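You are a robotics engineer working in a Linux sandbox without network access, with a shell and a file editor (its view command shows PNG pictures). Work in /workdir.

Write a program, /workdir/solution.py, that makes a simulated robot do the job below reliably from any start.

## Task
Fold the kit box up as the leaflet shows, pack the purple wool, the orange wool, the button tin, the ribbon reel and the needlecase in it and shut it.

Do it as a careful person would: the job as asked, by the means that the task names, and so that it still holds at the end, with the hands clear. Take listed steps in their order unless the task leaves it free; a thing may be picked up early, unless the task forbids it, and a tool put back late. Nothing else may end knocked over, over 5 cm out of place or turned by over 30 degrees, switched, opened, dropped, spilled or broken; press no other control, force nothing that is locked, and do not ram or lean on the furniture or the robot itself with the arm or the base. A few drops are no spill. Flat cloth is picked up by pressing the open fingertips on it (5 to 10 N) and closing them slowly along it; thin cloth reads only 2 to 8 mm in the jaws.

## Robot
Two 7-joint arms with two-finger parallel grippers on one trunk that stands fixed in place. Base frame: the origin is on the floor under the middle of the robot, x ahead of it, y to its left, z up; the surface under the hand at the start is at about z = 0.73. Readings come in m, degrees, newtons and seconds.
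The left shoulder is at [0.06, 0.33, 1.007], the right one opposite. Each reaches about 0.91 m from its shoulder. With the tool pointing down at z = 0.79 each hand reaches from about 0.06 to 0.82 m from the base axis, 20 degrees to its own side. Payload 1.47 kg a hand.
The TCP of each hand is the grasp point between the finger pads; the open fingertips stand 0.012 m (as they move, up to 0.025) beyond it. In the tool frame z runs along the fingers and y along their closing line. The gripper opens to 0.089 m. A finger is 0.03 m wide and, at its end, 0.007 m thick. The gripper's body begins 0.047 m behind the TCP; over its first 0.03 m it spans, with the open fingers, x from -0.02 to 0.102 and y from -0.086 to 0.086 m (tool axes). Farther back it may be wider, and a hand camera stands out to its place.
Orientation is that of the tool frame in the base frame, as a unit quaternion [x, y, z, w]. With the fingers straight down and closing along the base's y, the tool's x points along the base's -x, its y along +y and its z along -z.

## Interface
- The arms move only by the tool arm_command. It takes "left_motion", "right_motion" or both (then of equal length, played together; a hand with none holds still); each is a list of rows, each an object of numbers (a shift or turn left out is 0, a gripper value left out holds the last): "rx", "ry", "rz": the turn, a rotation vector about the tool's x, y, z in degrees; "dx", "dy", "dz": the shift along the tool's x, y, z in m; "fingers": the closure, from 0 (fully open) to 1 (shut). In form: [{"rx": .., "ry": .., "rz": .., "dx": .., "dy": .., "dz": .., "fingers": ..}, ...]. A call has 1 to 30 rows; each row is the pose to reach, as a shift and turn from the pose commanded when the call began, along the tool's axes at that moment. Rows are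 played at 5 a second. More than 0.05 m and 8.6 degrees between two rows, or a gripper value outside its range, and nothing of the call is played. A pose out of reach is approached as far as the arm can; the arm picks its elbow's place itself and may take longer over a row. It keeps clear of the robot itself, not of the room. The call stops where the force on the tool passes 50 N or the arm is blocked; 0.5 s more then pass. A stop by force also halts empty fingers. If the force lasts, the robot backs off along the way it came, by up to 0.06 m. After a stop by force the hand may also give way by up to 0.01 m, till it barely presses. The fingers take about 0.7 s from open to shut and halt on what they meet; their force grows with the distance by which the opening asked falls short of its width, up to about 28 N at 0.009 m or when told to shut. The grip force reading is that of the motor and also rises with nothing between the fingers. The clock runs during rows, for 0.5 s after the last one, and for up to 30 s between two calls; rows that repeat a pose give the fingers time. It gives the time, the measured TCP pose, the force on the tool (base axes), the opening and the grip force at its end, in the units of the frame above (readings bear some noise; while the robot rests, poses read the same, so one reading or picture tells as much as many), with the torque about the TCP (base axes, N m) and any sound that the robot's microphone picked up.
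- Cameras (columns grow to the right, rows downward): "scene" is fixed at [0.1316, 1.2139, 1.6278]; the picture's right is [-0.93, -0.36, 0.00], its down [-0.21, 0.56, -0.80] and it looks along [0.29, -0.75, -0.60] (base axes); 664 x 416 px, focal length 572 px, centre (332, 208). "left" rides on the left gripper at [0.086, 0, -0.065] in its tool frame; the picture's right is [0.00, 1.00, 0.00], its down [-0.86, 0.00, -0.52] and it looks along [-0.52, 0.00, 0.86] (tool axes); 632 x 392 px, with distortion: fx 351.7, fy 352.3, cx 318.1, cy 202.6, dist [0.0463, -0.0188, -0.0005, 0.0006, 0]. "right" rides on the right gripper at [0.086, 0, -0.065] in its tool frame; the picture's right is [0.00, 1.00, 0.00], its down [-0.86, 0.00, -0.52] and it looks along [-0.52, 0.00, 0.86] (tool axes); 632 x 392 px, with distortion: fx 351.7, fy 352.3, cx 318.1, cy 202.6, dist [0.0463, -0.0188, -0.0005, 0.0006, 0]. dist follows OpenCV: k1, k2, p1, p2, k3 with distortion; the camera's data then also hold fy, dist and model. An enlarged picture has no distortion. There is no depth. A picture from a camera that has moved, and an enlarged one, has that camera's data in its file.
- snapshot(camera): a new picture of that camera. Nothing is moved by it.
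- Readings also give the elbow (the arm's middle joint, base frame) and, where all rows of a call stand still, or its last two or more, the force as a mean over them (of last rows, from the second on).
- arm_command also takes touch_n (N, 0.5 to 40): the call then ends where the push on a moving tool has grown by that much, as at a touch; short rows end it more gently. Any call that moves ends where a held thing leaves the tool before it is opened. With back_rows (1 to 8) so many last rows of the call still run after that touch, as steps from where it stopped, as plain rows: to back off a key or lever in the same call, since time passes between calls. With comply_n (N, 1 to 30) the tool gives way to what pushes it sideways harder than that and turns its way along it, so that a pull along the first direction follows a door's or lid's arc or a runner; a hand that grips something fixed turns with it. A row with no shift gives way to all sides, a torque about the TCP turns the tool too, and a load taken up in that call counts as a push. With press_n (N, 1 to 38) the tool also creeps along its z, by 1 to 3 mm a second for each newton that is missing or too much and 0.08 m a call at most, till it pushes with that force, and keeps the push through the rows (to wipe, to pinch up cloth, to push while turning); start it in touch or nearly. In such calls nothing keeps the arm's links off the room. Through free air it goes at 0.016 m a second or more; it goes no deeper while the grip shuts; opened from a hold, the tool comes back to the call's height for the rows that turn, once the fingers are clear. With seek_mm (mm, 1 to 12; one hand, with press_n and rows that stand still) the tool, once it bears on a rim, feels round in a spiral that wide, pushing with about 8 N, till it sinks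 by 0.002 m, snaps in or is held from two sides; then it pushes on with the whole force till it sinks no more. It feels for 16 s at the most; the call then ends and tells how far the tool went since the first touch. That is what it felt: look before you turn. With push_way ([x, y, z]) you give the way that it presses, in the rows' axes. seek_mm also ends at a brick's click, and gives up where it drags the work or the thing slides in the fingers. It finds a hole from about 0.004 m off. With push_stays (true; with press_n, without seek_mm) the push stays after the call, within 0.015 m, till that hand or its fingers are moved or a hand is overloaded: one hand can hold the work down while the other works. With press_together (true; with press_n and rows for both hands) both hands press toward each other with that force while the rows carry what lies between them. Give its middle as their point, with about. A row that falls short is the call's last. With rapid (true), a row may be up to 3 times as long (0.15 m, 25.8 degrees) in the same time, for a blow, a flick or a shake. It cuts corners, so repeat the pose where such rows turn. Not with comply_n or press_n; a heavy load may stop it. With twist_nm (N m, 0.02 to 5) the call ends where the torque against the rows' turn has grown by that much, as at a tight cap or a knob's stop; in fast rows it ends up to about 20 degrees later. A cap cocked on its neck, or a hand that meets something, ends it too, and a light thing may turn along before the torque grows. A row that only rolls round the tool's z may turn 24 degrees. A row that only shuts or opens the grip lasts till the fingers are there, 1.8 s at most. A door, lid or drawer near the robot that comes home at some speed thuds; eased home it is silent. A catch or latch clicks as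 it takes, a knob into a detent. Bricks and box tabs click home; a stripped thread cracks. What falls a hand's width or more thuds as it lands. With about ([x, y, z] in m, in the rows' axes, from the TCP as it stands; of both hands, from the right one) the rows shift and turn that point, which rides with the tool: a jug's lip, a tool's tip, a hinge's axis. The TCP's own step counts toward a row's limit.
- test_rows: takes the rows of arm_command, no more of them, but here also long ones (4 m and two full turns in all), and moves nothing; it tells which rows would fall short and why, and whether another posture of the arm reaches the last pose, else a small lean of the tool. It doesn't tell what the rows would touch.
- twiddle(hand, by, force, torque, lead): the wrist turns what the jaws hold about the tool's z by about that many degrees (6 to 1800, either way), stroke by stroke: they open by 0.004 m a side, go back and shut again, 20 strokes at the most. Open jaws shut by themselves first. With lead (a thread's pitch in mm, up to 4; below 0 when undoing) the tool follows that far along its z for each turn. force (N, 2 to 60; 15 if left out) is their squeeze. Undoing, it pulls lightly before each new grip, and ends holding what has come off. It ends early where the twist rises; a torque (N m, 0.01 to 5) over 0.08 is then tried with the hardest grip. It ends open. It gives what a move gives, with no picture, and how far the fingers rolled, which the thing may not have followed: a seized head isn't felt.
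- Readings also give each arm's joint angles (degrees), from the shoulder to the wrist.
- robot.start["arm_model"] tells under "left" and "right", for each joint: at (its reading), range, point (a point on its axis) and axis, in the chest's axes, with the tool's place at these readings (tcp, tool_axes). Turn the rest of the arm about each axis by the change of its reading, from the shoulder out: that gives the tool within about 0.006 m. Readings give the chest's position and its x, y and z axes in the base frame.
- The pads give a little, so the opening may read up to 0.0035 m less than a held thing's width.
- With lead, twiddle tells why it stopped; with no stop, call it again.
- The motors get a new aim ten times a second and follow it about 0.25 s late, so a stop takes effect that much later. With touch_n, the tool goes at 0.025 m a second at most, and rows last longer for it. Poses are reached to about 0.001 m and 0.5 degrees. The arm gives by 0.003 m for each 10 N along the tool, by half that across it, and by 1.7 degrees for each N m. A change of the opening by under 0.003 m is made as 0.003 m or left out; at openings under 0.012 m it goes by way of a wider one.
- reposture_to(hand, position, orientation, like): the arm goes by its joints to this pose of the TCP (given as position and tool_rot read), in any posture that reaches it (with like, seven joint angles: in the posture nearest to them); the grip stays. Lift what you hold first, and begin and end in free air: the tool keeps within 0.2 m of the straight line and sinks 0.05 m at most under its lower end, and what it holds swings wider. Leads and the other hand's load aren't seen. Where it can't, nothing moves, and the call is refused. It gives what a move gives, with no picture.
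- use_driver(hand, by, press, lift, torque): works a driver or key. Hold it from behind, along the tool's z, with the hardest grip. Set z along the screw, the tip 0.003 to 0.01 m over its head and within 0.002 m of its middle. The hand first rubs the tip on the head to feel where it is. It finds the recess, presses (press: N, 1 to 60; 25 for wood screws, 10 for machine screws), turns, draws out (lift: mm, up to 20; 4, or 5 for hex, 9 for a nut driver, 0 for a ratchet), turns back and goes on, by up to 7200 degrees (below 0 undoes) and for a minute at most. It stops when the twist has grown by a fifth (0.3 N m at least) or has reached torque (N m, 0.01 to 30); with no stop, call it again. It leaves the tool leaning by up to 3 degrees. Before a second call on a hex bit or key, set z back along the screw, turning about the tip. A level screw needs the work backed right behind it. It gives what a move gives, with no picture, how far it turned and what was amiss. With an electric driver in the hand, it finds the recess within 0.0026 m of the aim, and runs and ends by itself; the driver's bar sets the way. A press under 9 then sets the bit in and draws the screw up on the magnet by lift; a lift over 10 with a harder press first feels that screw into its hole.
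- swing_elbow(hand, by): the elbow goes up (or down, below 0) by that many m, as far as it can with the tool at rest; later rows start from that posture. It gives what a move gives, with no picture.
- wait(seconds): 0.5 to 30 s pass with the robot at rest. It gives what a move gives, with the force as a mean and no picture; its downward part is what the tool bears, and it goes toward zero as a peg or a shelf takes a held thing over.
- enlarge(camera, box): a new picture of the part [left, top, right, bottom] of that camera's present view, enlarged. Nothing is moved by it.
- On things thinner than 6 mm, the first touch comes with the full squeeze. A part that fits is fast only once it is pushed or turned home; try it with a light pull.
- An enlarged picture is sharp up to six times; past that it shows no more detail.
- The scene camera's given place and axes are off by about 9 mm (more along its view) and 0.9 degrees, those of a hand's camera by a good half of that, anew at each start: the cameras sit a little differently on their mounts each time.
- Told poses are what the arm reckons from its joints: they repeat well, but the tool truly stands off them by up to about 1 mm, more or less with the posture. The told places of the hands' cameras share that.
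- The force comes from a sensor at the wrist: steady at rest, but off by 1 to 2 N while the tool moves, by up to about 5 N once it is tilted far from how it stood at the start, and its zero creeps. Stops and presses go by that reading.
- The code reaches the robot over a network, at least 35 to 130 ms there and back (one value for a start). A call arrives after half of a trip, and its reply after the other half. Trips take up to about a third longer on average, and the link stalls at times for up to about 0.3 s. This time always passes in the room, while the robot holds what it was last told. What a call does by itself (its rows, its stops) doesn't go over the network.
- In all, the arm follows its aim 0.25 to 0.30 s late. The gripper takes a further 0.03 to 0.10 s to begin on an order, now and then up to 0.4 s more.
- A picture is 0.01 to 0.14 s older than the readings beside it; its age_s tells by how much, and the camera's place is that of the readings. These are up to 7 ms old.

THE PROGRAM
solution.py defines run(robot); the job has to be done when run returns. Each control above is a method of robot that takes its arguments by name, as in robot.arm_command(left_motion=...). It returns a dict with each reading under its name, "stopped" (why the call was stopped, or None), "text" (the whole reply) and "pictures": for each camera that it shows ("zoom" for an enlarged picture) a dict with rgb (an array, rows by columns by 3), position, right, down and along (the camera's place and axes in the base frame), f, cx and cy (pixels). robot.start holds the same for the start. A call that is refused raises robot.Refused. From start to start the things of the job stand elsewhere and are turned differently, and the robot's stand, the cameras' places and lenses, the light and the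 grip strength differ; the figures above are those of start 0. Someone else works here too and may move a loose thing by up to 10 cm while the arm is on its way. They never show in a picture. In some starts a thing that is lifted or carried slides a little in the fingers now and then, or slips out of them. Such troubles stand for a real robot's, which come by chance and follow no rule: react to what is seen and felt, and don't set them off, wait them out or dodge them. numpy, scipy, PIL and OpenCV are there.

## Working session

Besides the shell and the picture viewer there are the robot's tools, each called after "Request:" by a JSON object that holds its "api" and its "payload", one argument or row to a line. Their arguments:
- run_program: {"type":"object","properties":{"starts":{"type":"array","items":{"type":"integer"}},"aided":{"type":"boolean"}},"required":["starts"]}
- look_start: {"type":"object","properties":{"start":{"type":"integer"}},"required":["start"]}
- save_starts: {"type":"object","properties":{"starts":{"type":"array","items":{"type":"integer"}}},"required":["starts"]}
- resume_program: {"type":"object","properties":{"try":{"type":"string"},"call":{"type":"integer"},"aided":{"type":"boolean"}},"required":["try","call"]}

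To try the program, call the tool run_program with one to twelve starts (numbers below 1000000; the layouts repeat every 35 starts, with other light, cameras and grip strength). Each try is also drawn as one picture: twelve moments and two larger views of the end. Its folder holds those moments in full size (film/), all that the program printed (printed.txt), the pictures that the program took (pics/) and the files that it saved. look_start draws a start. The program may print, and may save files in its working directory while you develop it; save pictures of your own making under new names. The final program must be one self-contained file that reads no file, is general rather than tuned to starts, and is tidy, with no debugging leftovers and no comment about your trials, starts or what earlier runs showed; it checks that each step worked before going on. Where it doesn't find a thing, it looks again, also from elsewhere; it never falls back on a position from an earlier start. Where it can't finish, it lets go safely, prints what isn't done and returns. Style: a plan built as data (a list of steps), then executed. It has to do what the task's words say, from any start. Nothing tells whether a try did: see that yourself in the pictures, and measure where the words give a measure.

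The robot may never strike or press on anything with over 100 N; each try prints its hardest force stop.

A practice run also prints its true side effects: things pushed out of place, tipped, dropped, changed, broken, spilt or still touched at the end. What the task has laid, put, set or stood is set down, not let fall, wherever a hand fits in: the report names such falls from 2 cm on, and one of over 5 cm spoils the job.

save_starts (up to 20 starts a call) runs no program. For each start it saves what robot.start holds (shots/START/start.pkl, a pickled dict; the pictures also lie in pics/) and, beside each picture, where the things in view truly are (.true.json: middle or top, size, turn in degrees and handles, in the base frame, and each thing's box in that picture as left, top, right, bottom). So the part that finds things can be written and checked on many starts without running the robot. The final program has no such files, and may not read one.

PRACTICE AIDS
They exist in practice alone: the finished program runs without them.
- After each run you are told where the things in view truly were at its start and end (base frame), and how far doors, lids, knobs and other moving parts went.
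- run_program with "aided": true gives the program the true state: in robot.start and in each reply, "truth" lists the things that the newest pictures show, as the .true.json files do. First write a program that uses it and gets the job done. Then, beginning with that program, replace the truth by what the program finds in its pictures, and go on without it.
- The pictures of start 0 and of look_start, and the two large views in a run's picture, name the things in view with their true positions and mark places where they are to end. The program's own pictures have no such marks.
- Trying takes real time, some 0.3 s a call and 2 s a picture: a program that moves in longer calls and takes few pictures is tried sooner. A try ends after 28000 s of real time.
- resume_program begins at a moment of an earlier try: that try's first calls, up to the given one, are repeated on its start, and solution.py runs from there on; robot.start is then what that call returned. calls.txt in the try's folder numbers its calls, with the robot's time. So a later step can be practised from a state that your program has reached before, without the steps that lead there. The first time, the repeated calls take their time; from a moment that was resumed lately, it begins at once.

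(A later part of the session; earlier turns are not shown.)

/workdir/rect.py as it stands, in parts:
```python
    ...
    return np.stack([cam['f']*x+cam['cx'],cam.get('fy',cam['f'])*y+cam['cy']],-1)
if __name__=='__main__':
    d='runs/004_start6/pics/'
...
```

Request:
{"api": "run_program", "payload": {
  "starts": [8],
  "aided": true
}}

```text
start 8: the program ran to its end; ended at 19 s after 18 calls; force stops 0; side effects: none; picture: runs/005_start8/film.png
truly, at the start (base frame, m): kit box middle [0.447, 0.132, 0.731], turned 24.0 degrees; purple wool middle [0.614, -0.101, 0.739], turned 137.0 degrees; kit box inside top [0.446, 0.134, 0.733], turned 24.0 degrees; orange wool middle [0.764, -0.165, 0.739], turned -13.0 degrees; button tin middle [0.55, -0.238, 0.739], turned 137.0 degrees; ribbon reel middle [0.687, -0.264, 0.738], turned 145.0 degrees; needlecase middle [0.83, -0.079, 0.738], turned 155.0 degrees; kit box front wall middle [0.488, 0.039, 0.731], turned to -0.0 degrees (shut 90.0, open 0.0); kit box wall top middle [0.499, 0.014, 0.731], turned to -0.0 degrees (shut 90.0, open 0.0); kit box left side middle [0.336, 0.083, 0.731], turned to 0.0 degrees (shut 90.0, open 0.0); kit box back wall middle [0.406, 0.225, 0.731], turned to -0.0 degrees (shut 90.0, open 0.0); kit box right side middle [0.558, 0.181, 0.731], turned to 0.0 degrees (shut 90.0, open 0.0); kit box inner wall middle [0.51, -0.011, 0.731], turned to -0.0 degrees (shut 90.0, open 0.0); kit box left front ear middle [0.377, -0.01, 0.731], turned to -0.0 degrees (shut 90.0, open 0.0); kit box right front ear middle [0.599, 0.087, 0.731], turned to -0.0 degrees (shut 90.0, open 0.0); kit box left back ear middle [0.296, 0.176, 0.731], turned to 0.0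 degrees (shut 90.0, open 0.0)
truly, at the end (base frame, m): kit box middle [0.447, 0.132, 0.731], turned 24.0 degrees; purple wool middle [0.614, -0.101, 0.739], turned 137.0 degrees; kit box inside top [0.446, 0.134, 0.733], turned 24.0 degrees; orange wool middle [0.764, -0.165, 0.739], turned -13.0 degrees; button tin middle [0.55, -0.238, 0.739], turned 137.0 degrees; ribbon reel middle [0.687, -0.264, 0.738], turned 145.0 degrees; needlecase middle [0.83, -0.079, 0.738], turned 155.0 degrees; kit box left front ear middle [0.377, -0.01, 0.731], turned to -0.0 degrees (shut 90.0, open 0.0); kit box front wall middle [0.488, 0.039, 0.731], turned to -0.0 degrees (shut 90.0, open 0.0); kit box wall top middle [0.499, 0.014, 0.731], turned to -0.0 degrees (shut 90.0, open 0.0); kit box inner wall middle [0.51, -0.011, 0.731], turned to -0.0 degrees (shut 90.0, open 0.0); kit box left side middle [0.336, 0.083, 0.731], turned to 0.0 degrees (shut 90.0, open 0.0); kit box right front ear middle [0.599, 0.087, 0.731], turned to -0.0 degrees (shut 90.0, open 0.0); kit box left back ear middle [0.296, 0.176, 0.731], turned to 0.0 degrees (shut 90.0, open 0.0); kit box right side middle [0.558, 0.181, 0.731], turned to 0.0 degrees (shut 90.0, open 0.0); kit box back wall middle [0.406, 0.225, 0.731], turned to -0.0 degrees (shut 90.0, open 0.0)
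truly, parts that move: kit box front wall turns from 90 (shut) to 0 (open) degrees: -0 at the start, -0 to -0 on the way, -0 at the end; kit box wall top turns from 90 (shut) to 0 (open) degrees: -0 at the start, -0 to -0 on the way, -0 at the end; kit box left side turns from 90 (shut) to 0 (open) degrees: 0 at the start, 0 to 0 on the way, 0 at the end; kit box back wall turns from 90 (shut) to 0 (open) degrees: -0 at the start, -0 to -0 on the way, -0 at the end; kit box right side turns from 90 (shut) to 0 (open) degrees: 0 at the start, 0 to 0 on the way, 0 at the end; kit box inner wall turns from 90 (shut) to 0 (open) degrees: -0 at the start, -0 to -0 on the way, -0 at the end; kit box left front ear turns from 90 (shut) to 0 (open) degrees: -0 at the start, -0 to -0 on the way, -0 at the end; kit box right front ear turns from 90 (shut) to 0 (open) degrees: -0 at the start, -0 to -0 on the way, -0 at the end
ilt': 0, 'foot_top_z': [0.73, 0.748]}, {'name': 'kit box inside', 'top': [0.446, 0.134, 0.733], 'size': [0.166, 0.116], 'yaw': 24.0}, {'name': 'orange wool', 'centre': [0.764, -0.165, 0.739], 'size': [0.062, 0.042, 0.018], 'yaw': -13.0, 'tilt': 0, 'foot_top_z': [0.73, 0.748]}, {'name': 'button tin', 'centre': [0.55, -0.238, 0.739], 'size': [0.047, 0.047, 0.018], 'yaw': 137.0, 'tilt': 0, 'foot_top_z': [0.73, 0.748]}, {'name': 'ribbon reel', 'centre': [0.687, -0.264, 0.738], 'size': [0.05, 0.05, 0.017], 'yaw': 145.0, 'tilt': 0, 'foot_top_z': [0.73, 0.747]}, {'name': 'needlecase', 'centre': [0.83, -0.079, 0.738], 'size': [0.08, 0.022, 0.016], 'yaw': 155.0, 'tilt': 0, 'foot_top_z': [0.73, 0.746]}, {'name': 'kit box left front ear', 'centre': [0.377, -0.01, 0.731], 'handles': [[0.395, -0.027, 0.731]], 'moves': 'turns', 'axis': [-0.92, -0.4, 0.0], 'pivot': [0.365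, 0.016, 0.731], 'now': -0.0, 'shut_open': [90.0, 0.0]}, {'name': 'kit box front wall', 'centre': [0.488, 0.039, 0.731], 'moves': 'turns', 'axis': [-0.92, -0.4, 0.0], 'pivot': [0.478, 0.062, 0.731], 'now': -0.0, 'shut_open': [90.0, 0.0]}, {'name': 'kit box wall top', 'centre': [0.499, 0.014, 0.731], 'moves': 'turns', 'axis': [-0.92, -0.4, 0.0], 'pivot': [0.497, 0.017, 0.731], 'now': -0.0, 'shut_open': [90.0, 0.0]}, {'name': 'kit box inner wall', 'centre': [0.51, -0.011, 0.731], 'handles': [[0.516, -0.026, 0.731]], 'moves': 'turns', 'axis': [-0.92, -0.4, 0.0], 'pivot': [0.5, 0.011, 0.731], 'now': -0.0, 'shut_open': [90.0, 0.0]}, {'name': 'kit box left side', 'centre': [0.336, 0.083, 0.731], 'moves': 'turns', 'axis': [-0.4, 0.92, 0.0], 'pivot': [0.359, 0.093, 0.731], 'now': 0.0, 'shut_open': [90.0, 0.0]}, {'name': 'kit box right front ear', 'centre': [0.599, 0.087, 0.731], 'handles': [[0.604, 0.064, 0.731]], 'moves': 'turns', 'axis': [-0.92, -0.4, 0.0], 'pivot': [0.588, 0.114, 0.731], 'now': -0.0, 'shut_open': [90.0, 0.0]}, {'name': 'kit box left back ear', 'centre': [0.296, 0.176, 0.731], 'handles': [[0.296, 0.199, 0.731]], 'moves': 'turns', 'axis': [0.92, 0.4, 0.0], 'pivot': [0.306, 0.15, 0.731], 'now': 0.0, 'shut_open': [90.0, 0.0]}, {'name': 'kit box right side', 'centre': [0.558, 0.181, 0.731], 'moves': 'turns', 'axis': [0.4, -0.92, 0.0], 'pivot': [0.535, 0.171, 0.731], 'now': 0.0, 'shut_open': [90.0, 0.0]}, {'name': 'kit box back wall', 'centre': [0.406, 0.225, 0.731], 'moves': 'turns', 'axis': [0.92, 0.4, 0.0], 'pivot': [0.416, 0.202, 0.731], 'now': -0.0, 'shut_open': [90.0, 0.0]}], 'pictures': {}}
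```

```bash
cd /workdir; d=$(ls -d runs/* | tail -1); cat $d/printed.txt | cut -c1-600 | head -70; ls $d/pics; cat $d/calls.txt
```

```text
0.1 0.0799 0.0 1.2 0.5 [] <class 'dict'>
0.25 0.067 0.0 2.4 0.96 [] <class 'dict'>
0.5 0.044 0.1 3.6 1.43 [] <class 'dict'>
0.75 0.0218 0.1 4.7 1.92 [] <class 'dict'>
0.9 0.0081 0.0 5.9 2.39 [] <class 'dict'>
0.95 0.0041 0.0 7.5 3.18 [] <class 'dict'>
1.0 0.0 22.3 8.4 3.6 [] <class 'dict'>
0.5 0.044 0.1 9.8 4.17 [] <class 'dict'>
0 0.0888 0.0 11.2 4.7 [] <class 'dict'>
time_s: 11.2
left_position: [0.4497, 0.1113, 1.0237]
left_tool_rot: [0.0, 1.0, 0.0, 0.0]
left_contact_force: [0.2, -0.2, 0.0]
left_mean force: [0.07, -0.11, -0.08]
left_moment: [0.03, 0.02, 0.0]
left_opening: 0.0888
left_finger_force: 0.0
left_joint angles: [34.0, -6.1, -4.4, 114.3, -0.5, 71.7, -150.2]
left_elbow: [0.079, 0.3221, 1.3039]
right_position: [0.4574, -0.2231, 0.9913]
right_tool_rot: [0.0, 1.0, 0.0, 0.0]
right_contact_force: [0.0, -0.1, 0.0]
right_mean force: [0.01, 0.04, -0.02]
right_moment: [0.01, 0.0, 0.0]
right_opening: 0.0888
right_finger_force: 0.1
right_joint angles: [94.1, -36.2, -65.0, 123.6, -33.4, 76.2, -137.0]
right_elbow: [0.1179, -0.4811, 1.2569]
left joints allow a turn about the tool's z of: [20.0, -320.0]
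chest position: [0.0, -0.0002, 1.0069]
chest axes: [[1.0, 0.0, 0.0], [0.0, 1.0, 0.0], [0.0, 0.0, 1.0]]
time_s: 15.6
left_position: [0.6201, 0.0001, 0.9302]
left_tool_rot: [0.0, 1.0, -0.001, 0.002]
left_contact_force: [-0.1, -0.3, 0.0]
left_moment: [0.03, -0.01, -0.01]
left_opening: 0.0888
left_finger_force: 0.0
left_joint angles: [13.5, 41.1, 27.2, 68.4, -18.2, 74.3, -140.3]
left_elbow: [0.2761, 0.254, 1.197]
right_position: [0.4196, 0.0004, 0.8998]
right_tool_rot: [0.001, 0.87, -0.002, 0.493]
right_contact_force: [0.4, 0.2, -0.4]
right_moment: [0.0, -0.01, -0.02]
right_opening: 0.0888
right_finger_force: 0.1
right_joint angles: [83.1, 1.6, -25.5, 141.4, -93.8, 46.3, -44.8]
right_elbow: [0.0891, -0.278, 1.2988]
chest position: [0.0, -0.0002, 1.0069]
chest axes: [[1.0, 0.0, 0.0], [0.0, 1.0, 0.0], [0.0, 0.0, 1.0]]
10.44
{'stopped': None, 'text': 'every row is in reach', 'every row is in reach': '', 'truth': [{'name': 'kit box', 'centre': [0.447, 0.132, 0.731], 'size': [0.193, 0.153, 0.003], 'yaw': 24.0, 'tilt': 0, 'foot_top_z': [0.73, 0.733]}, {'name': 'purple wool', 'centre': [0.614, -0.101, 0.739], 'size': [0.062, 0.042, 0.018], 'yaw': 137.0, 'tilt': 0, 'foot_top_z': [0.73, 0.748]}, {'name': 'kit box inside', 'top': [0.446, 0.134, 0.733], 'size': [0.166, 0.116], 'yaw': 24.0}, {'name': 'orange wool', 'centre': [0.764, -0.165, 0.739], 'size': [0.062, 0.042, 0.018], 'yaw': -13.0, 'tilt': 0, 'foot_top_z': [0.73
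000_left.json
000_left.png
000_right.json
000_right.png
000_scene.json
000_scene.png
014_right.json
014_right.png
015_zoom.json
015_zoom.png
018_zoom.json
018_zoom.png
020_right.json
020_right.png
1 1.2 s arm_command
2 2.4 s arm_command
3 3.6 s arm_command
4 4.7 s arm_command
5 5.9 s arm_command
6 7.5 s arm_command
7 8.4 s arm_command
8 9.8 s arm_command
9 11.2 s arm_command
10 12.9 s reposture_to
11 15.6 s reposture_to
12 15.7 s snapshot
13 15.7 s enlarge
14 17.3 s arm_command
15 17.3 s enlarge
16 18.7 s arm_command
17 18.8 s snapshot
18 18.8 s test_rows
```

```bash
cd /workdir; cat > mont.py <<'EOF'
import sys,cv2,numpy as np,glob,os
# mont.py [run dir or index] cols scale names...   -> pics/m.png
def main(d,cols,w,names,gain=1.0):
    ims=[]
    for f in names:
        im=cv2.imread(f); h=int(w*0.625); im=cv2.resize(im,(w,h),interpolation=cv2.INTER_AREA if w<im.shape[1] else cv2.INTER_CUBIC)
        im=np.clip(255*(im/255.)**(1/gain),0,255).astype(np.uint8)
        cv2.putText(im,os.path.basename(f)[:-4],(4,16),0,0.5,(0,255,255),1); ims.append(im)
    while len(ims)%cols: ims.append(ims[0]*0)
    cv2.imwrite('/workdir/pics/m.png',np.vstack([np.hstack(ims[i:i+cols]) for i in range(0,len(ims),cols)]))
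if __name__=='__main__':
    a=sys.argv[1]
    runs=sorted(glob.glob('/workdir/runs/*'))
    d=runs[int(a)] if a.startswith('-') else [r for r in runs if os.path.basename(r).startswith(a)][-1]
    cols=int(sys.argv[2]); w=int(sys.argv[3])
    pats=sys.argv[4:]
    fs=[f for f in sorted(glob.glob(d+'/pics/*.png')) if not os.path.basename(f).startswith('000')]
    if pats and pats[0].startswith('last'): fs=fs[-int(pats[0][4:]):]
    elif pats and ':' in pats[0]:
        i,j=pats[0].split(':'); fs=fs[int(i) if i else None:int(j) if j else None]
    elif pats: fs=[f for p in pats for f in sorted(glob.glob(d+'/'+(p if '/' in p else 'pics/'+p)+'*.png'))]
    print(d,len(fs))
    main(d,cols,w,fs,float(os.environ.get('G',1.2)))
EOF
G=1.8 python3 mont.py -1 2 800
```

```text
/workdir/runs/005_start8 4
```

View /workdir/pics/m.png

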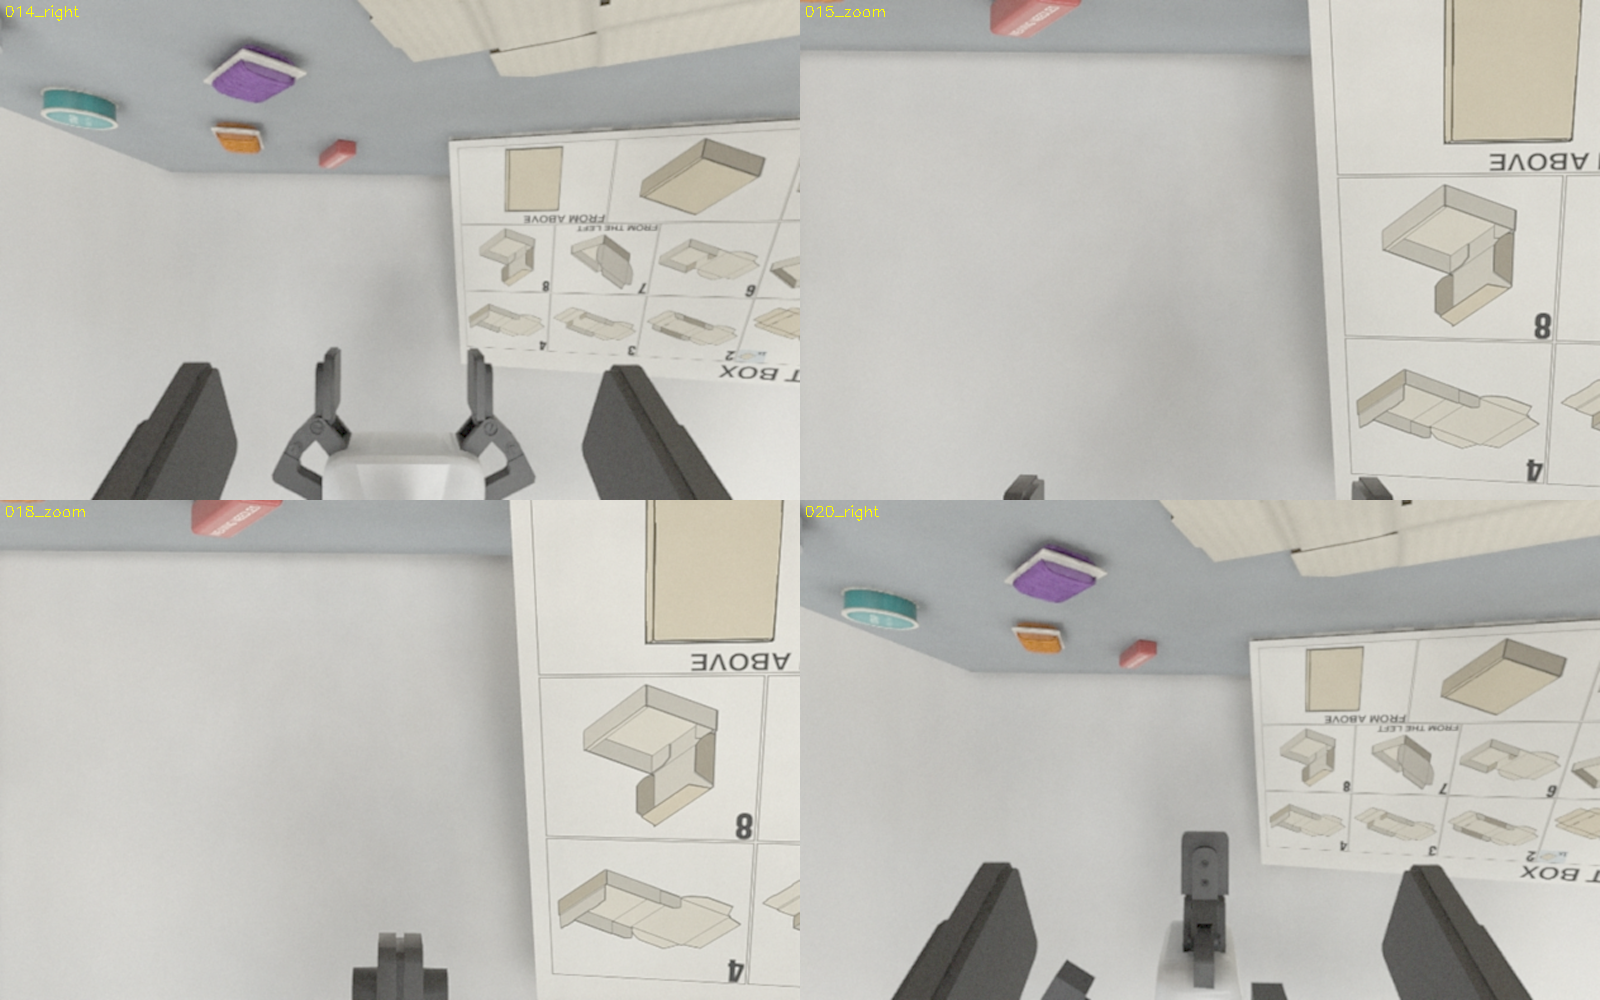

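```bash
cd /workdir; cat > lib0.py <<'EOF'
import numpy as np, cv2, json, time
from scipy.spatial.transform import Rotation as Rot, Slerp
np.set_printoptions(precision=4,suppress=True,linewidth=200)
def rz(a): return Rot.from_euler('z',a,degrees=True)
def rx(a): return Rot.from_euler('x',a,degrees=True)
def ry(a): return Rot.from_euler('y',a,degrees=True)
DOWN=Rot.from_quat([0,1,0,0])
A=lambda *a: np.array(a,float)
WIDE=0.0889
def tipz(w):
    y=w/2+0.026003-0.035
    return 0.012+np.sqrt(0.055**2-y*y)-0.042039
HANDS=('left','right')
class Rig:
    def __init__(s,robot):
        s.robot=robot; s.r=robot.start; s.cmd={}; s.w={}
        s.truth={}
        s.note(robot.start)
        for h in HANDS:
            s.sync(h); s.w[h]=s.r[h+'_opening']
    def note(s,r):
        if 'left_position' in r: s.r=r
        s.cur={}
        for t in r.get('truth',[]): s.truth[t['name']]=t; s.cur[t['name']]=t
        return r
    def pose(s,h): return np.array(s.r[h+'_position']),Rot.from_quat(s.r[h+'_tool_rot'])
    def sync(s,h): s.cmd[h]=s.pose(h)
    def force(s,h): return np.array(s.r.get(h+'_mean force',s.r[h+'_contact_force']))
    def rows(s,paths,**kw):
        n=max(len(p) for p in paths.values())
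        paths={h:list(p)+[p[-1]]*(n-len(p)) for h,p in paths.items()}
        for i in range(0,n,30):
            args={}
            for h,p in paths.items():
                p0,R0=s.cmd[h]; rows=[]
                for q,R,w in p[i:i+30]:
                    d=R0.inv().apply(q-p0); a=(R0.inv()*R).as_rotvec(degrees=True)
                    rows.append(dict(dx=float(d[0]),dy=float(d[1]),dz=float(d[2]),rx=float(a[0]),ry=float(a[1]),rz=float(a[2]),fingers=float(np.clip(1-(w+0.0004)/WIDE,0,1)) if w>0 else 1.0))
                args[h+'_motion']=rows
            r=s.note(s.robot.arm_command(**args,**kw))
            for h,p in paths.items():
                q,R,w=p[i:i+30][-1]; s.cmd[h]=(q,R); s.w[h]=w
            if r['stopped']:
                if 'touch_n' not in kw: print('STOP',r['stopped'])
                for h in paths: s.sync(h)
                return r
            for h in paths:
                e=np.linalg.norm(s.pose(h)[0]-s.cmd[h][0])
                if e>0.008: print('SHORT',h,round(e,4),[l for l in r['text'].split('\n') if 'short' in l or 'reach' in l]); s.sync(h)
        return r
    def go(s,left=None,right=None,step=0.03,turn=8,hold=0,**kw):
        """each: list of waypoints (p,R,w); the hands pass their waypoints together"""
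        W={h:(p if isinstance(p,list) else [p]) for h,p in (('left',left),('right',right)) if p is not None}
        m=max(len(p) for p in W.values())
        W={h:[s.cmd[h]+(s.w[h],)]+p+[p[-1]]*(m-len(p)) for h,p in W.items()}
        out={h:[] for h in W}
        for k in range(m):
            n=1
            for h,p in W.items():
                (a,Ra,wa),(b,Rb,wb)=p[k],p[k+1]
                n=max(n,int(np.ceil(np.linalg.norm(b-a)/step-1e-6)),int(np.ceil((Ra.inv()*Rb).magnitude()*57.296/turn-1e-6)),int(np.ceil(abs(wb-wa)/0.03)))
            for h,p in W.items():
                (a,Ra,wa),(b,Rb,wb)=p[k],p[k+1]
                v=(Ra.inv()*Rb).as_rotvec()
                for i in range(1,n+1):
                    t=i/n; out[h].append((a+(b-a)*t,Ra*Rot.from_rotvec(v*t),wa+(wb-wa)*t))
        for h in out: out[h]+=[out[h][-1]]*hold
        return s.rows(out,**kw)
    def jump(s,h,pose,like=None):
        kw={} if like is None else {'like':[float(x) for x in like]}
        r=s.note(s.robot.reposture_to(hand=h,position=[float(x) for x in pose[0]],orientation=[float(x) for x in pose[1].as_quat()],**kw))
        s.sync(h)
        return r
    def snap(s,cam='scene',box=None):
        r=s.note(s.robot.snapshot(camera=cam) if box is None else s.robot.enlarge(camera=cam,box=[int(b) for b in box]))
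        return r['pictures'][cam if box is None else 'zoom']
    def zoom(s,P,size=0.35):
        c=s.robot.start['pictures'].get('scene') if 'scene' in s.robot.start['pictures'] else None
        if c is None:
            if not hasattr(s,'sc'): s.sc=s.snap('scene')
            c=s.sc
        d=P-c['position']; z=d@c['along']; x=c['cx']+c['f']*(d@c['right'])/z; y=c['cy']+c['f']*(d@c['down'])/z
        w=c['f']*size/z/2; h=w*0.625
        x=np.clip(x,w,664-w); y=np.clip(y,h,416-h)
        return s.snap('scene',[x-w,y-h,x+w,y+h])
    def angles(s):
        short=lambda n: ''.join(w[0] for w in n.split()[2:]).upper()
        b=s.cur.get('kit box')
        return ' '.join(f"{short(n)}={t['now']:.0f}" for n,t in sorted(s.cur.items()) if 'now' in t)+(f" box={b['centre']} {b['yaw']} tilt {b['tilt']}" if b else '')
    def say(s,tag,B=None):
        f=lambda h: np.round(B.R.inv().apply(s.force(h)) if B else s.force(h),1)
        print(f"[{s.r['time_s']:.0f}] {tag}: FL{f('left')} FR{f('right')} w={s.r['left_opening']*1000:.1f}/{s.r['right_opening']*1000:.1f} {s.angles()}")
class Frame:
    def __init__(s,c,yaw): s.c=A(c[0],c[1],0.730); s.yaw=yaw; s.R=rz(yaw)
    def p(s,u,v,z): return s.c+s.R.apply(A(u,v,z)/1000)
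    def inv(s,P): return s.R.inv().apply(P-s.c)*1000
    def at(s,uvz,R,w=0.0,local=(0,0,0)):
        """pose that puts the point `local` (mm, from the middle between the fingertips) at uvz; R in the box frame"""
        Rw=s.R*R
        return (s.p(*uvz)-Rw.apply(A(*local)/1000+A(0,0,tipz(w/1000))),Rw,w/1000)
def trueframe(g):
    b=g.truth['kit box']; return Frame(b['centre'],b['yaw'])
EOF
cat > mk.sh <<'EOF'
#!/bin/bash
cd /workdir; cat lib0.py "$@" > solution.py; python3 -m py_compile solution.py
EOF
chmod +x mk.sh
cat > last.sh <<'EOF'
#!/bin/bash
cd /workdir; d=$(ls -d runs/* | tail -1); echo $d; cut -c1-${1:-260} $d/printed.txt; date
EOF
chmod +x last.sh
cat > e1.py <<'EOF'
def run(robot):
    g=Rig(robot); B=trueframe(g)
    # right hand holds the base, left hand lifts the right side wall
    Rr=rz(0)*DOWN
    Rl=rz(-90)*DOWN   # tool y along +u, camera toward +v
    g.go(left=B.at((160,10,120),Rl),right=B.at((-30,-30,100),Rr))
    g.go(left=B.at((160,10,15),Rl),right=B.at((-30,-30,15),Rr))
    r=g.go(right=B.at((-30,-30,-5),Rr),touch_n=3,step=0.003); print(r['stopped'],B.inv(g.pose('right')[0])); g.say('touch',B)
    r=g.go(left=B.at((160,10,-5),Rl),touch_n=3,step=0.003); print(r['stopped'],B.inv(g.pose('left')[0])); g.say('touch',B)
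    print(r['text'])
    g.go(right=B.at((-30,-30,-2),Rr),left=B.at((160,10,0.5),Rl),hold=2); g.say('press',B); print(B.inv(g.pose('right')[0]),B.inv(g.pose('left')[0]))
    g.zoom(B.p(100,0,30))
    for u in (148,146,145,144):
        g.go(left=B.at((u,10,0.5),Rl,local=(0,-7,0)),hold=2); g.say(f'edge {u}',B)
    L=47.5
    for a in (3,6,10,15,20,30,40,50,60):
        t=np.radians(a)
        g.go(left=B.at((96.5+L*np.cos(t),10,0.5+L*np.sin(t)),Rl,local=(0,-7,0)),hold=2,step=0.004); g.say(f'arc {a}',B)
    g.zoom(B.p(100,0,30))
    g.go(left=B.at((160,10,45),Rl,local=(0,-7,0)),hold=2,step=0.01); g.say('released',B)
    g.zoom(B.p(100,0,30))
EOF
./mk.sh e1.py
```

```text
(no output)
```

Request:
{"api": "run_program", "payload": {
  "starts": [8],
  "aided": true
}}

```text
start 8: the program crashed; ended at 15 s after 6 calls; force stops 0; side effects: kit box is still touched; picture: runs/006_start8/film.png
truly, at the start (base frame, m): kit box middle [0.447, 0.132, 0.731], turned 24.0 degrees; purple wool middle [0.614, -0.101, 0.739], turned 137.0 degrees; kit box inside top [0.446, 0.134, 0.733], turned 24.0 degrees; orange wool middle [0.764, -0.165, 0.739], turned -13.0 degrees; button tin middle [0.55, -0.238, 0.739], turned 137.0 degrees; ribbon reel middle [0.687, -0.264, 0.738], turned 145.0 degrees; needlecase middle [0.83, -0.079, 0.738], turned 155.0 degrees; kit box front wall middle [0.488, 0.039, 0.731], turned to -0.0 degrees (shut 90.0, open 0.0); kit box wall top middle [0.499, 0.014, 0.731], turned to -0.0 degrees (shut 90.0, open 0.0); kit box left side middle [0.336, 0.083, 0.731], turned to 0.0 degrees (shut 90.0, open 0.0); kit box back wall middle [0.406, 0.225, 0.731], turned to -0.0 degrees (shut 90.0, open 0.0); kit box right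 side middle [0.558, 0.181, 0.731], turned to 0.0 degrees (shut 90.0, open 0.0); kit box inner wall middle [0.51, -0.011, 0.731], turned to -0.0 degrees (shut 90.0, open 0.0); kit box left front ear middle [0.377, -0.01, 0.731], turned to -0.0 degrees (shut 90.0, open 0.0); kit box right front ear middle [0.599, 0.087, 0.731], turned to -0.0 degrees (shut 90.0, open 0.0); kit box left back ear middle [0.296, 0.176, 0.731], turned to 0.0 degrees (shut 90.0, open 0.0)
truly, at the end (base frame, m): kit box middle [0.447, 0.133, 0.731], turned 24.0 degrees; purple wool middle [0.614, -0.101, 0.739], turned 137.0 degrees; kit box inside top [0.446, 0.134, 0.733], turned 24.0 degrees; button tin middle [0.55, -0.238, 0.739], turned 137.0 degrees; ribbon reel middle [0.687, -0.264, 0.738], turned 145.0 degrees; needlecase middle [0.83, -0.079, 0.738], turned 155.0 degrees; kit box front wall middle [0.488, 0.04, 0.732], turned to 0.0 degrees (shut 90.0, open 0.0); kit box left side middle [0.336, 0.084, 0.732], turned to 0.0 degrees (shut 90.0, open 0.0); kit box wall top middle [0.499, 0.014, 0.732], turned to -0.0 degrees (shut 90.0, open 0.0); kit box left front ear middle [0.377, -0.01, 0.732], turned to 0.0 degrees (shut 90.0, open 0.0); kit box inner wall middle [0.51, -0.011, 0.732], turned to -0.0 degrees (shut 90.0, open 0.0); kit box back wall middle [0.407, 0.225, 0.731], turned to 0.0 degrees (shut 90.0, open 0.0); kit box right side middle [0.558, 0.181, 0.732], turned to 0.0 degrees (shut 90.0, open 0.0); kit box left back ear middle [0.296, 0.176, 0.732], turned to 0.0 degrees (shut 90.0, open 0.0); kit box right front ear middle [0.599, 0.087, 0.732], turned to 0.0 degrees (shut 90.0, open 0.0); kit box right back ear middle [0.518, 0.274, 0.732], turned to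 0.0 degrees (shut 90.0, open 0.0)
truly, parts that move: kit box front wall turns from 90 (shut) to 0 (open) degrees: -0 at the start, -0 to -0 on the way, 0 at the end; kit box wall top turns from 90 (shut) to 0 (open) degrees: -0 at the start, -0 to -0 on the way, -0 at the end; kit box left side turns from 90 (shut) to 0 (open) degrees: 0 at the start, 0 to 0 on the way, 0 at the end; kit box back wall turns from 90 (shut) to 0 (open) degrees: -0 at the start, -0 to -0 on the way, 0 at the end; kit box right side turns from 90 (shut) to 0 (open) degrees: 0 at the start, 0 to 0 on the way, 0 at the end; kit box inner wall turns from 90 (shut) to 0 (open) degrees: -0 at the start, -0 to -0 on the way, -0 at the end; kit box left front ear turns from 90 (shut) to 0 (open) degrees: -0 at the start, -0 to -0 on the way, 0 at the end; kit box right front ear turns from 90 (shut) to 0 (open) degrees: -0 at the start, -0 to -0 on the way, 0 at the end
SHORT left 0.0341 ['left hand out of reach, approached as far as the arm can: row 11 (row 11: joint 7 at its end (1 is at the shoulder); short by 0.015 m and 5.0 degrees)']
SHORT right 0.0284 ['left hand out of reach, approached as far as the arm can: row 11 (row 11: joint 7 at its end (1 is at the shoulder); short by 0.015 m and 5.0 degrees)']
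SHORT left 0.1291 ['left hand out of reach, approached as far as the arm can: row 1 (row 1: joint 7 at its end (1 is at the shoulder); short by 0.025 m and 2.0 degrees)']
SHORT right 0.0805 ['left hand out of reach, approached as far as the arm can: row 1 (row 1: joint 7 at its end (1 is at the shoulder); short by 0.025 m and 2.0 degrees)']
stopped in row 3 (right hand): the force on the tool changed by as much as was asked; the commanded pose now lies on the row's line, as far along as the tool got [-30.8975 -31.7804  27.2   ]
[13] touch: FL[-0.1 -0.1  0.1] FR[-0.3 -0.2  0.4] w=0.0/0.0 BW=0 FW=0 IW=-0 LBE=0 LFE=0 LS=0 RFE=0 RS=0 WT=-0 box=[0.447, 0.133, 0.731] 24.0 tilt 0
SHORT left 0.0772 ['left hand out of reach, approached as far as the arm can: row 5 (row 5: joint 7 at its end (1 is at the shoulder); short by 0.003 m and 1.0 degrees)']
Traceback (most recent call last):
  File "solution.py", line 111, in run
    r=g.go(left=B.at((160,10,-5),Rl),touch_n=3,step=0.003); print(r['stopped'],B.inv(g.pose('left')[0])); g.say('touch',B)
  File "solution.py", line 68, in go
    return s.rows(out,**kw)
           ~~~~~~^^^^^^^^^^
  File "solution.py", line 40, in rows
    r=s.note(s.robot.arm_command(**args,**kw))
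             ~~~~~~~~~~~~~~~~~~~^^^^^^^^^^^^^
Refused: row 1 steps farther than a row can; nothing moved
```

```bash
cd /workdir; ./last.sh | grep -v -E "^(left_|right_|chest)"; python3 mont.py -1 3 660
```

```text
runs/006_start8
SHORT left 0.0341 ['left hand out of reach, approached as far as the arm can: row 11 (row 11: joint 7 at its end (1 is at the shoulder); short by 0.015 m and 5.0 degrees)']
SHORT right 0.0284 ['left hand out of reach, approached as far as the arm can: row 11 (row 11: joint 7 at its end (1 is at the shoulder); short by 0.015 m and 5.0 degrees)']
SHORT left 0.1291 ['left hand out of reach, approached as far as the arm can: row 1 (row 1: joint 7 at its end (1 is at the shoulder); short by 0.025 m and 2.0 degrees)']
SHORT right 0.0805 ['left hand out of reach, approached as far as the arm can: row 1 (row 1: joint 7 at its end (1 is at the shoulder); short by 0.025 m and 2.0 degrees)']
stopped in row 3 (right hand): the force on the tool changed by as much as was asked; the commanded pose now lies on the row's line, as far along as the tool got [-30.8975 -31.7804  27.2   ]
[13] touch: FL[-0.1 -0.1  0.1] FR[-0.3 -0.2  0.4] w=0.0/0.0 BW=0 FW=0 IW=-0 LBE=0 LFE=0 LS=0 RFE=0 RS=0 WT=-0 box=[0.447, 0.133, 0.731] 24.0 tilt 0
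SHORT left 0.0772 ['left hand out of reach, approached as far as the arm can: row 5 (row 5: joint 7 at its end (1 is at the shoulder); short by 0.003 m and 1.0 degrees)']
Traceback (most recent call last):
  File "solution.py", line 111, in run
    r=g.go(left=B.at((160,10,-5),Rl),touch_n=3,step=0.003); print(r['stopped'],B.inv(g.pose('left')[0])); g.say('touch',B)
  File "solution.py", line 68, in go
    return s.rows(out,**kw)
           ~~~~~~^^^^^^^^^^
  File "solution.py", line 40, in rows
    r=s.note(s.robot.arm_command(**args,**kw))
             ~~~~~~~~~~~~~~~~~~~^^^^^^^^^^^^^
Refused: row 1 steps farther than a row can; nothing moved
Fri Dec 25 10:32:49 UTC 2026
/workdir/runs/006_start8 0Traceback (most recent call last):
  File "/workdir/mont.py", line 23, in <module>
    main(d,cols,w,fs,float(os.environ.get('G',1.2)))
    ~~~~^^^^^^^^^^^^^^^^^^^^^^^^^^^^^^^^^^^^^^^^^^^^
  File "/workdir/mont.py", line 10, in main
    cv2.imwrite('/workdir/pics/m.png',np.vstack([np.hstack(ims[i:i+cols]) for i in range(0,len(ims),cols)]))
                                      ~~~~~~~~~^^^^^^^^^^^^^^^^^^^^^^^^^^^^^^^^^^^^^^^^^^^^^^^^^^^^^^^^^^^^
    return _nx.concatenate(arrs, 0, dtype=dtype, casting=casting)
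           ~~~~~~~~~~~~~~~^^^^^^^^^^^^^^^^^^^^^^^^^^^^^^^^^^^^^^^
ValueError: need at least one array to concatenate
```

View /workdir/pics/m.png

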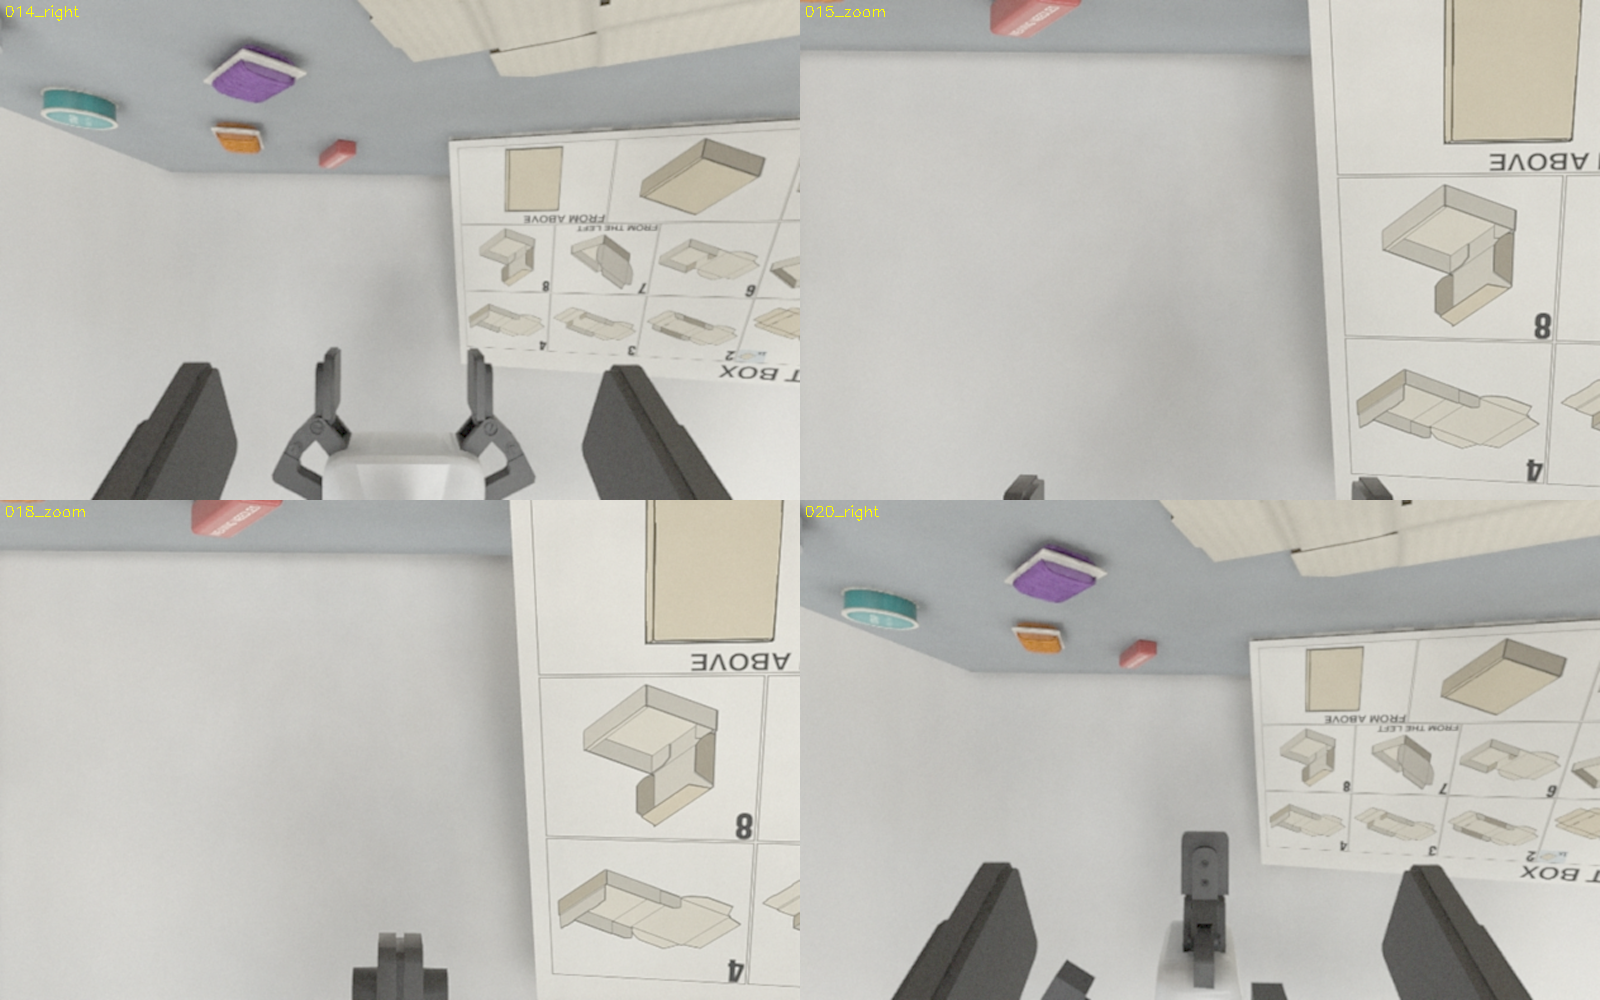

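```bash
cd /workdir; python3 - <<'EOF'
s=open('lib0.py').read()
s=s.replace("""; s.sync(h)
        return r
    def go""","""; raise RuntimeError('short')
        return r
    def go""")
open('lib0.py','w').write(s)
s=open('e1.py').read()
s=s.replace("Rl=rz(-90)*DOWN","Rl=rz(90)*DOWN").replace("local=(0,-7,0)","local=(0,7,0)").replace("(-30,-30,","(-50,-30,")
open('e1.py','w').write(s)
EOF
./mk.sh e1.py; sed -i 's/def main(d,cols,w,names,gain=1.0):/def main(d,cols,w,names,gain=1.0):\n    if not names: cv2.imwrite("\/workdir\/pics\/m.png",np.zeros((8,8,3),np.uint8)); return/' mont.py
```

```text
(no output)
```

Request:
{"api": "run_program", "payload": {
  "starts": [8],
  "aided": true
}}

```text
start 8: the program ran to its end; ended at 29 s after 22 calls; force stops 0; side effects: kit box is still touched; picture: runs/007_start8/film.png
truly, at the start (base frame, m): kit box middle [0.447, 0.132, 0.731], turned 24.0 degrees; purple wool middle [0.614, -0.101, 0.739], turned 137.0 degrees; kit box inside top [0.446, 0.134, 0.733], turned 24.0 degrees; orange wool middle [0.764, -0.165, 0.739], turned -13.0 degrees; button tin middle [0.55, -0.238, 0.739], turned 137.0 degrees; ribbon reel middle [0.687, -0.264, 0.738], turned 145.0 degrees; needlecase middle [0.83, -0.079, 0.738], turned 155.0 degrees; kit box front wall middle [0.488, 0.039, 0.731], turned to -0.0 degrees (shut 90.0, open 0.0); kit box wall top middle [0.499, 0.014, 0.731], turned to -0.0 degrees (shut 90.0, open 0.0); kit box left side middle [0.336, 0.083, 0.731], turned to 0.0 degrees (shut 90.0, open 0.0); kit box back wall middle [0.406, 0.225, 0.731], turned to -0.0 degrees (shut 90.0, open 0.0); kit box right side middle [0.558, 0.181, 0.731], turned to 0.0 degrees (shut 90.0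, open 0.0); kit box inner wall middle [0.51, -0.011, 0.731], turned to -0.0 degrees (shut 90.0, open 0.0); kit box left front ear middle [0.377, -0.01, 0.731], turned to -0.0 degrees (shut 90.0, open 0.0); kit box right front ear middle [0.599, 0.087, 0.731], turned to -0.0 degrees (shut 90.0, open 0.0); kit box left back ear middle [0.296, 0.176, 0.731], turned to 0.0 degrees (shut 90.0, open 0.0)
truly, at the end (base frame, m): kit box middle [0.447, 0.133, 0.731], turned 24.0 degrees; purple wool middle [0.614, -0.101, 0.739], turned 137.0 degrees; kit box inside top [0.447, 0.134, 0.733], turned 24.0 degrees; orange wool middle [0.764, -0.165, 0.739], turned -13.0 degrees; button tin middle [0.55, -0.238, 0.739], turned 137.0 degrees; ribbon reel middle [0.687, -0.264, 0.738], turned 145.0 degrees; needlecase middle [0.83, -0.079, 0.738], turned 155.0 degrees; kit box left side middle [0.336, 0.084, 0.731], turned to 0.0 degrees (shut 90.0, open 0.0); kit box right side middle [0.558, 0.181, 0.731], turned to 0.0 degrees (shut 90.0, open 0.0); kit box front wall middle [0.488, 0.04, 0.731], turned to 0.0 degrees (shut 90.0, open 0.0); kit box left front ear middle [0.378, -0.01, 0.732], turned to 0.0 degrees (shut 90.0, open 0.0); kit box wall top middle [0.499, 0.015, 0.732], turned to -0.0 degrees (shut 90.0, open 0.0); kit box right back ear middle [0.518, 0.274, 0.732], turned to 0.0 degrees (shut 90.0, open 0.0); kit box inner wall middle [0.51, -0.011, 0.732], turned to -0.0 degrees (shut 90.0, open 0.0); kit box right front ear middle [0.599, 0.088, 0.732], turned to 0.0 degrees (shut 90.0, open 0.0); kit box back wall middle [0.407, 0.226, 0.731], turned to 0.0 degrees (shut 90.0, open 0.0)
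truly, parts that move: kit box front wall turns from 90 (shut) to 0 (open) degrees: -0 at the start, -0 to -0 on the way, 0 at the end; kit box wall top turns from 90 (shut) to 0 (open) degrees: -0 at the start, -0 to -0 on the way, -0 at the end; kit box left side turns from 90 (shut) to 0 (open) degrees: 0 at the start, 0 to 0 on the way, 0 at the end; kit box back wall turns from 90 (shut) to 0 (open) degrees: -0 at the start, -0 to -0 on the way, 0 at the end; kit box right side turns from 90 (shut) to 0 (open) degrees: 0 at the start, 0 to 0.2 on the way, 0 at the end; kit box inner wall turns from 90 (shut) to 0 (open) degrees: -0 at the start, -0 to -0 on the way, -0 at the end; kit box left front ear turns from 90 (shut) to 0 (open) degrees: -0 at the start, -0 to -0 on the way, 0 at the end; kit box right front ear turns from 90 (shut) to 0 (open) degrees: -0 at the start, -0 to -0 on the way, 0 at the end
, 0.0, 0.0], [0.0, 1.0, 0.0], [0.0, 0.0, 1.0]]
stopped in row 7 (left hand): the force on the tool changed by as much as was asked; the commanded pose now lies on the row's line, as far along as the tool got
[10] press: FL[-0.  -0.2  0.2] FR[-2.8 -2.6  9.3] w=0.0/0.0 BW=0 FW=0 IW=-0 LFE=0 LS=0 RBE=0 RFE=0 RS=0 WT=-0 box=[0.447, 0.132, 0.731] 24.0 tilt 0
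[-49.8631 -30.1231  27.    ] [159.6899   9.7951  24.4   ]
[11] edge 148: FL[ 0.1 -0.   0.2] FR[-2.7 -2.6  9.4] w=0.0/0.0 BW=0 FW=0 IW=-0 LFE=0 LS=0 RBE=0 RFE=0 RS=0 WT=-0 box=[0.447, 0.132, 0.731] 24.0 tilt 0
[12] edge 146: FL[ 0.  -0.   0.1] FR[-2.7 -2.5  9.3] w=0.0/0.0 BW=0 FW=0 IW=-0 LFE=0 LS=0 RBE=0 RFE=0 RS=0 WT=-0 box=[0.447, 0.133, 0.731] 24.0 tilt 0
[14] edge 145: FL[ 1.3  0.1 -0. ] FR[-2.7 -2.5  9.3] w=0.0/0.0 BW=0 FW=0 IW=-0 LFE=0 LS=0 RBE=0 RFE=0 RS=0 WT=-0 box=[0.447, 0.133, 0.731] 24.0 tilt 0
[15] edge 144: FL[0.7 0.4 2.3] FR[-2.5 -2.4  9.2] w=0.0/0.0 BW=0 FW=0 IW=-0 LFE=0 LS=0 RBE=0 RFE=0 RS=-0 WT=-0 box=[0.447, 0.133, 0.731] 24.0 tilt 0
[16] arc 3: FL[ 0.2 -0.1  0.3] FR[-2.6 -2.4  9.2] w=0.0/0.0 BW=0 FW=0 IW=-0 LFE=0 LS=0 RBE=0 RFE=0 RS=-0 WT=-0 box=[0.447, 0.133, 0.731] 24.0 tilt 0
[17] arc 6: FL[-0.1 -0.3  0.1] FR[-2.5 -2.3  9.2] w=0.0/0.0 BW=0 FW=0 IW=-0 LFE=0 LS=0 RBE=0 RFE=0 RS=-0 WT=-0 box=[0.447, 0.133, 0.731] 24.0 tilt 0
[18] arc 10: FL[-0.1 -0.1 -0. ] FR[-2.5 -2.3  9.2] w=0.0/0.0 BW=0 FW=0 IW=-0 LFE=0 LS=0 RBE=0 RFE=0 RS=-0 WT=-0 box=[0.447, 0.133, 0.731] 24.0 tilt 0
[20] arc 15: FL[-0.1  0.2  0. ] FR[-2.4 -2.2  9.2] w=0.0/0.0 BW=0 FW=0 IW=-0 LFE=0 LS=0 RBE=0 RFE=0 RS=-0 WT=-0 box=[0.447, 0.133, 0.731] 24.0 tilt 0
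[21] arc 20: FL[-0. -0.  0.] FR[-2.3 -2.1  9.1] w=0.0/0.0 BW=0 FW=0 IW=-0 LFE=0 LS=0 RBE=0 RFE=0 RS=-0 WT=-0 box=[0.447, 0.133, 0.731] 24.0 tilt 0
[23] arc 30: FL[0.1 0.1 0.1] FR[-2.3 -2.1  9.1] w=0.0/0.0 BW=0 FW=0 IW=-0 LFE=0 LS=0 RBE=0 RFE=0 RS=-0 WT=-0 box=[0.447, 0.133, 0.731] 24.0 tilt 0
[24] arc 40: FL[ 0.1 -0.1 -0.1] FR[-2.2 -2.   9. ] w=0.0/0.0 BW=0 FW=0 IW=-0 LFE=0 LS=0 RBE=0 RFE=0 RS=0 WT=-0 box=[0.447, 0.133, 0.731] 24.0 tilt 0
[26] arc 50: FL[0.  0.  0.2] FR[-2.1 -1.9  8.9] w=0.0/0.0 BW=0 FW=0 IW=-0 LFE=0 LS=0 RBE=0 RFE=0 RS=0 WT=-0 box=[0.447, 0.133, 0.731] 24.0 tilt 0
[27] arc 60: FL[-0.1 -0.2 -0. ] FR[-1.8 -1.6  8.9] w=0.0/0.0 BW=0 FW=0 IW=-0 LFE=0 LS=0 RBE=0 RFE=0 RS=0 WT=-0 box=[0.447, 0.133, 0.731] 24.0 tilt 0
[29] released: FL[0.  0.  0.1] FR[-1.3 -1.   8.8] w=0.0/0.0 BW=0 FW=0 IW=-0 LFE=0 LS=0 RBE=0 RFE=0 RS=0 WT=-0 box=[0.447, 0.133, 0.731] 24.0 tilt 0
```

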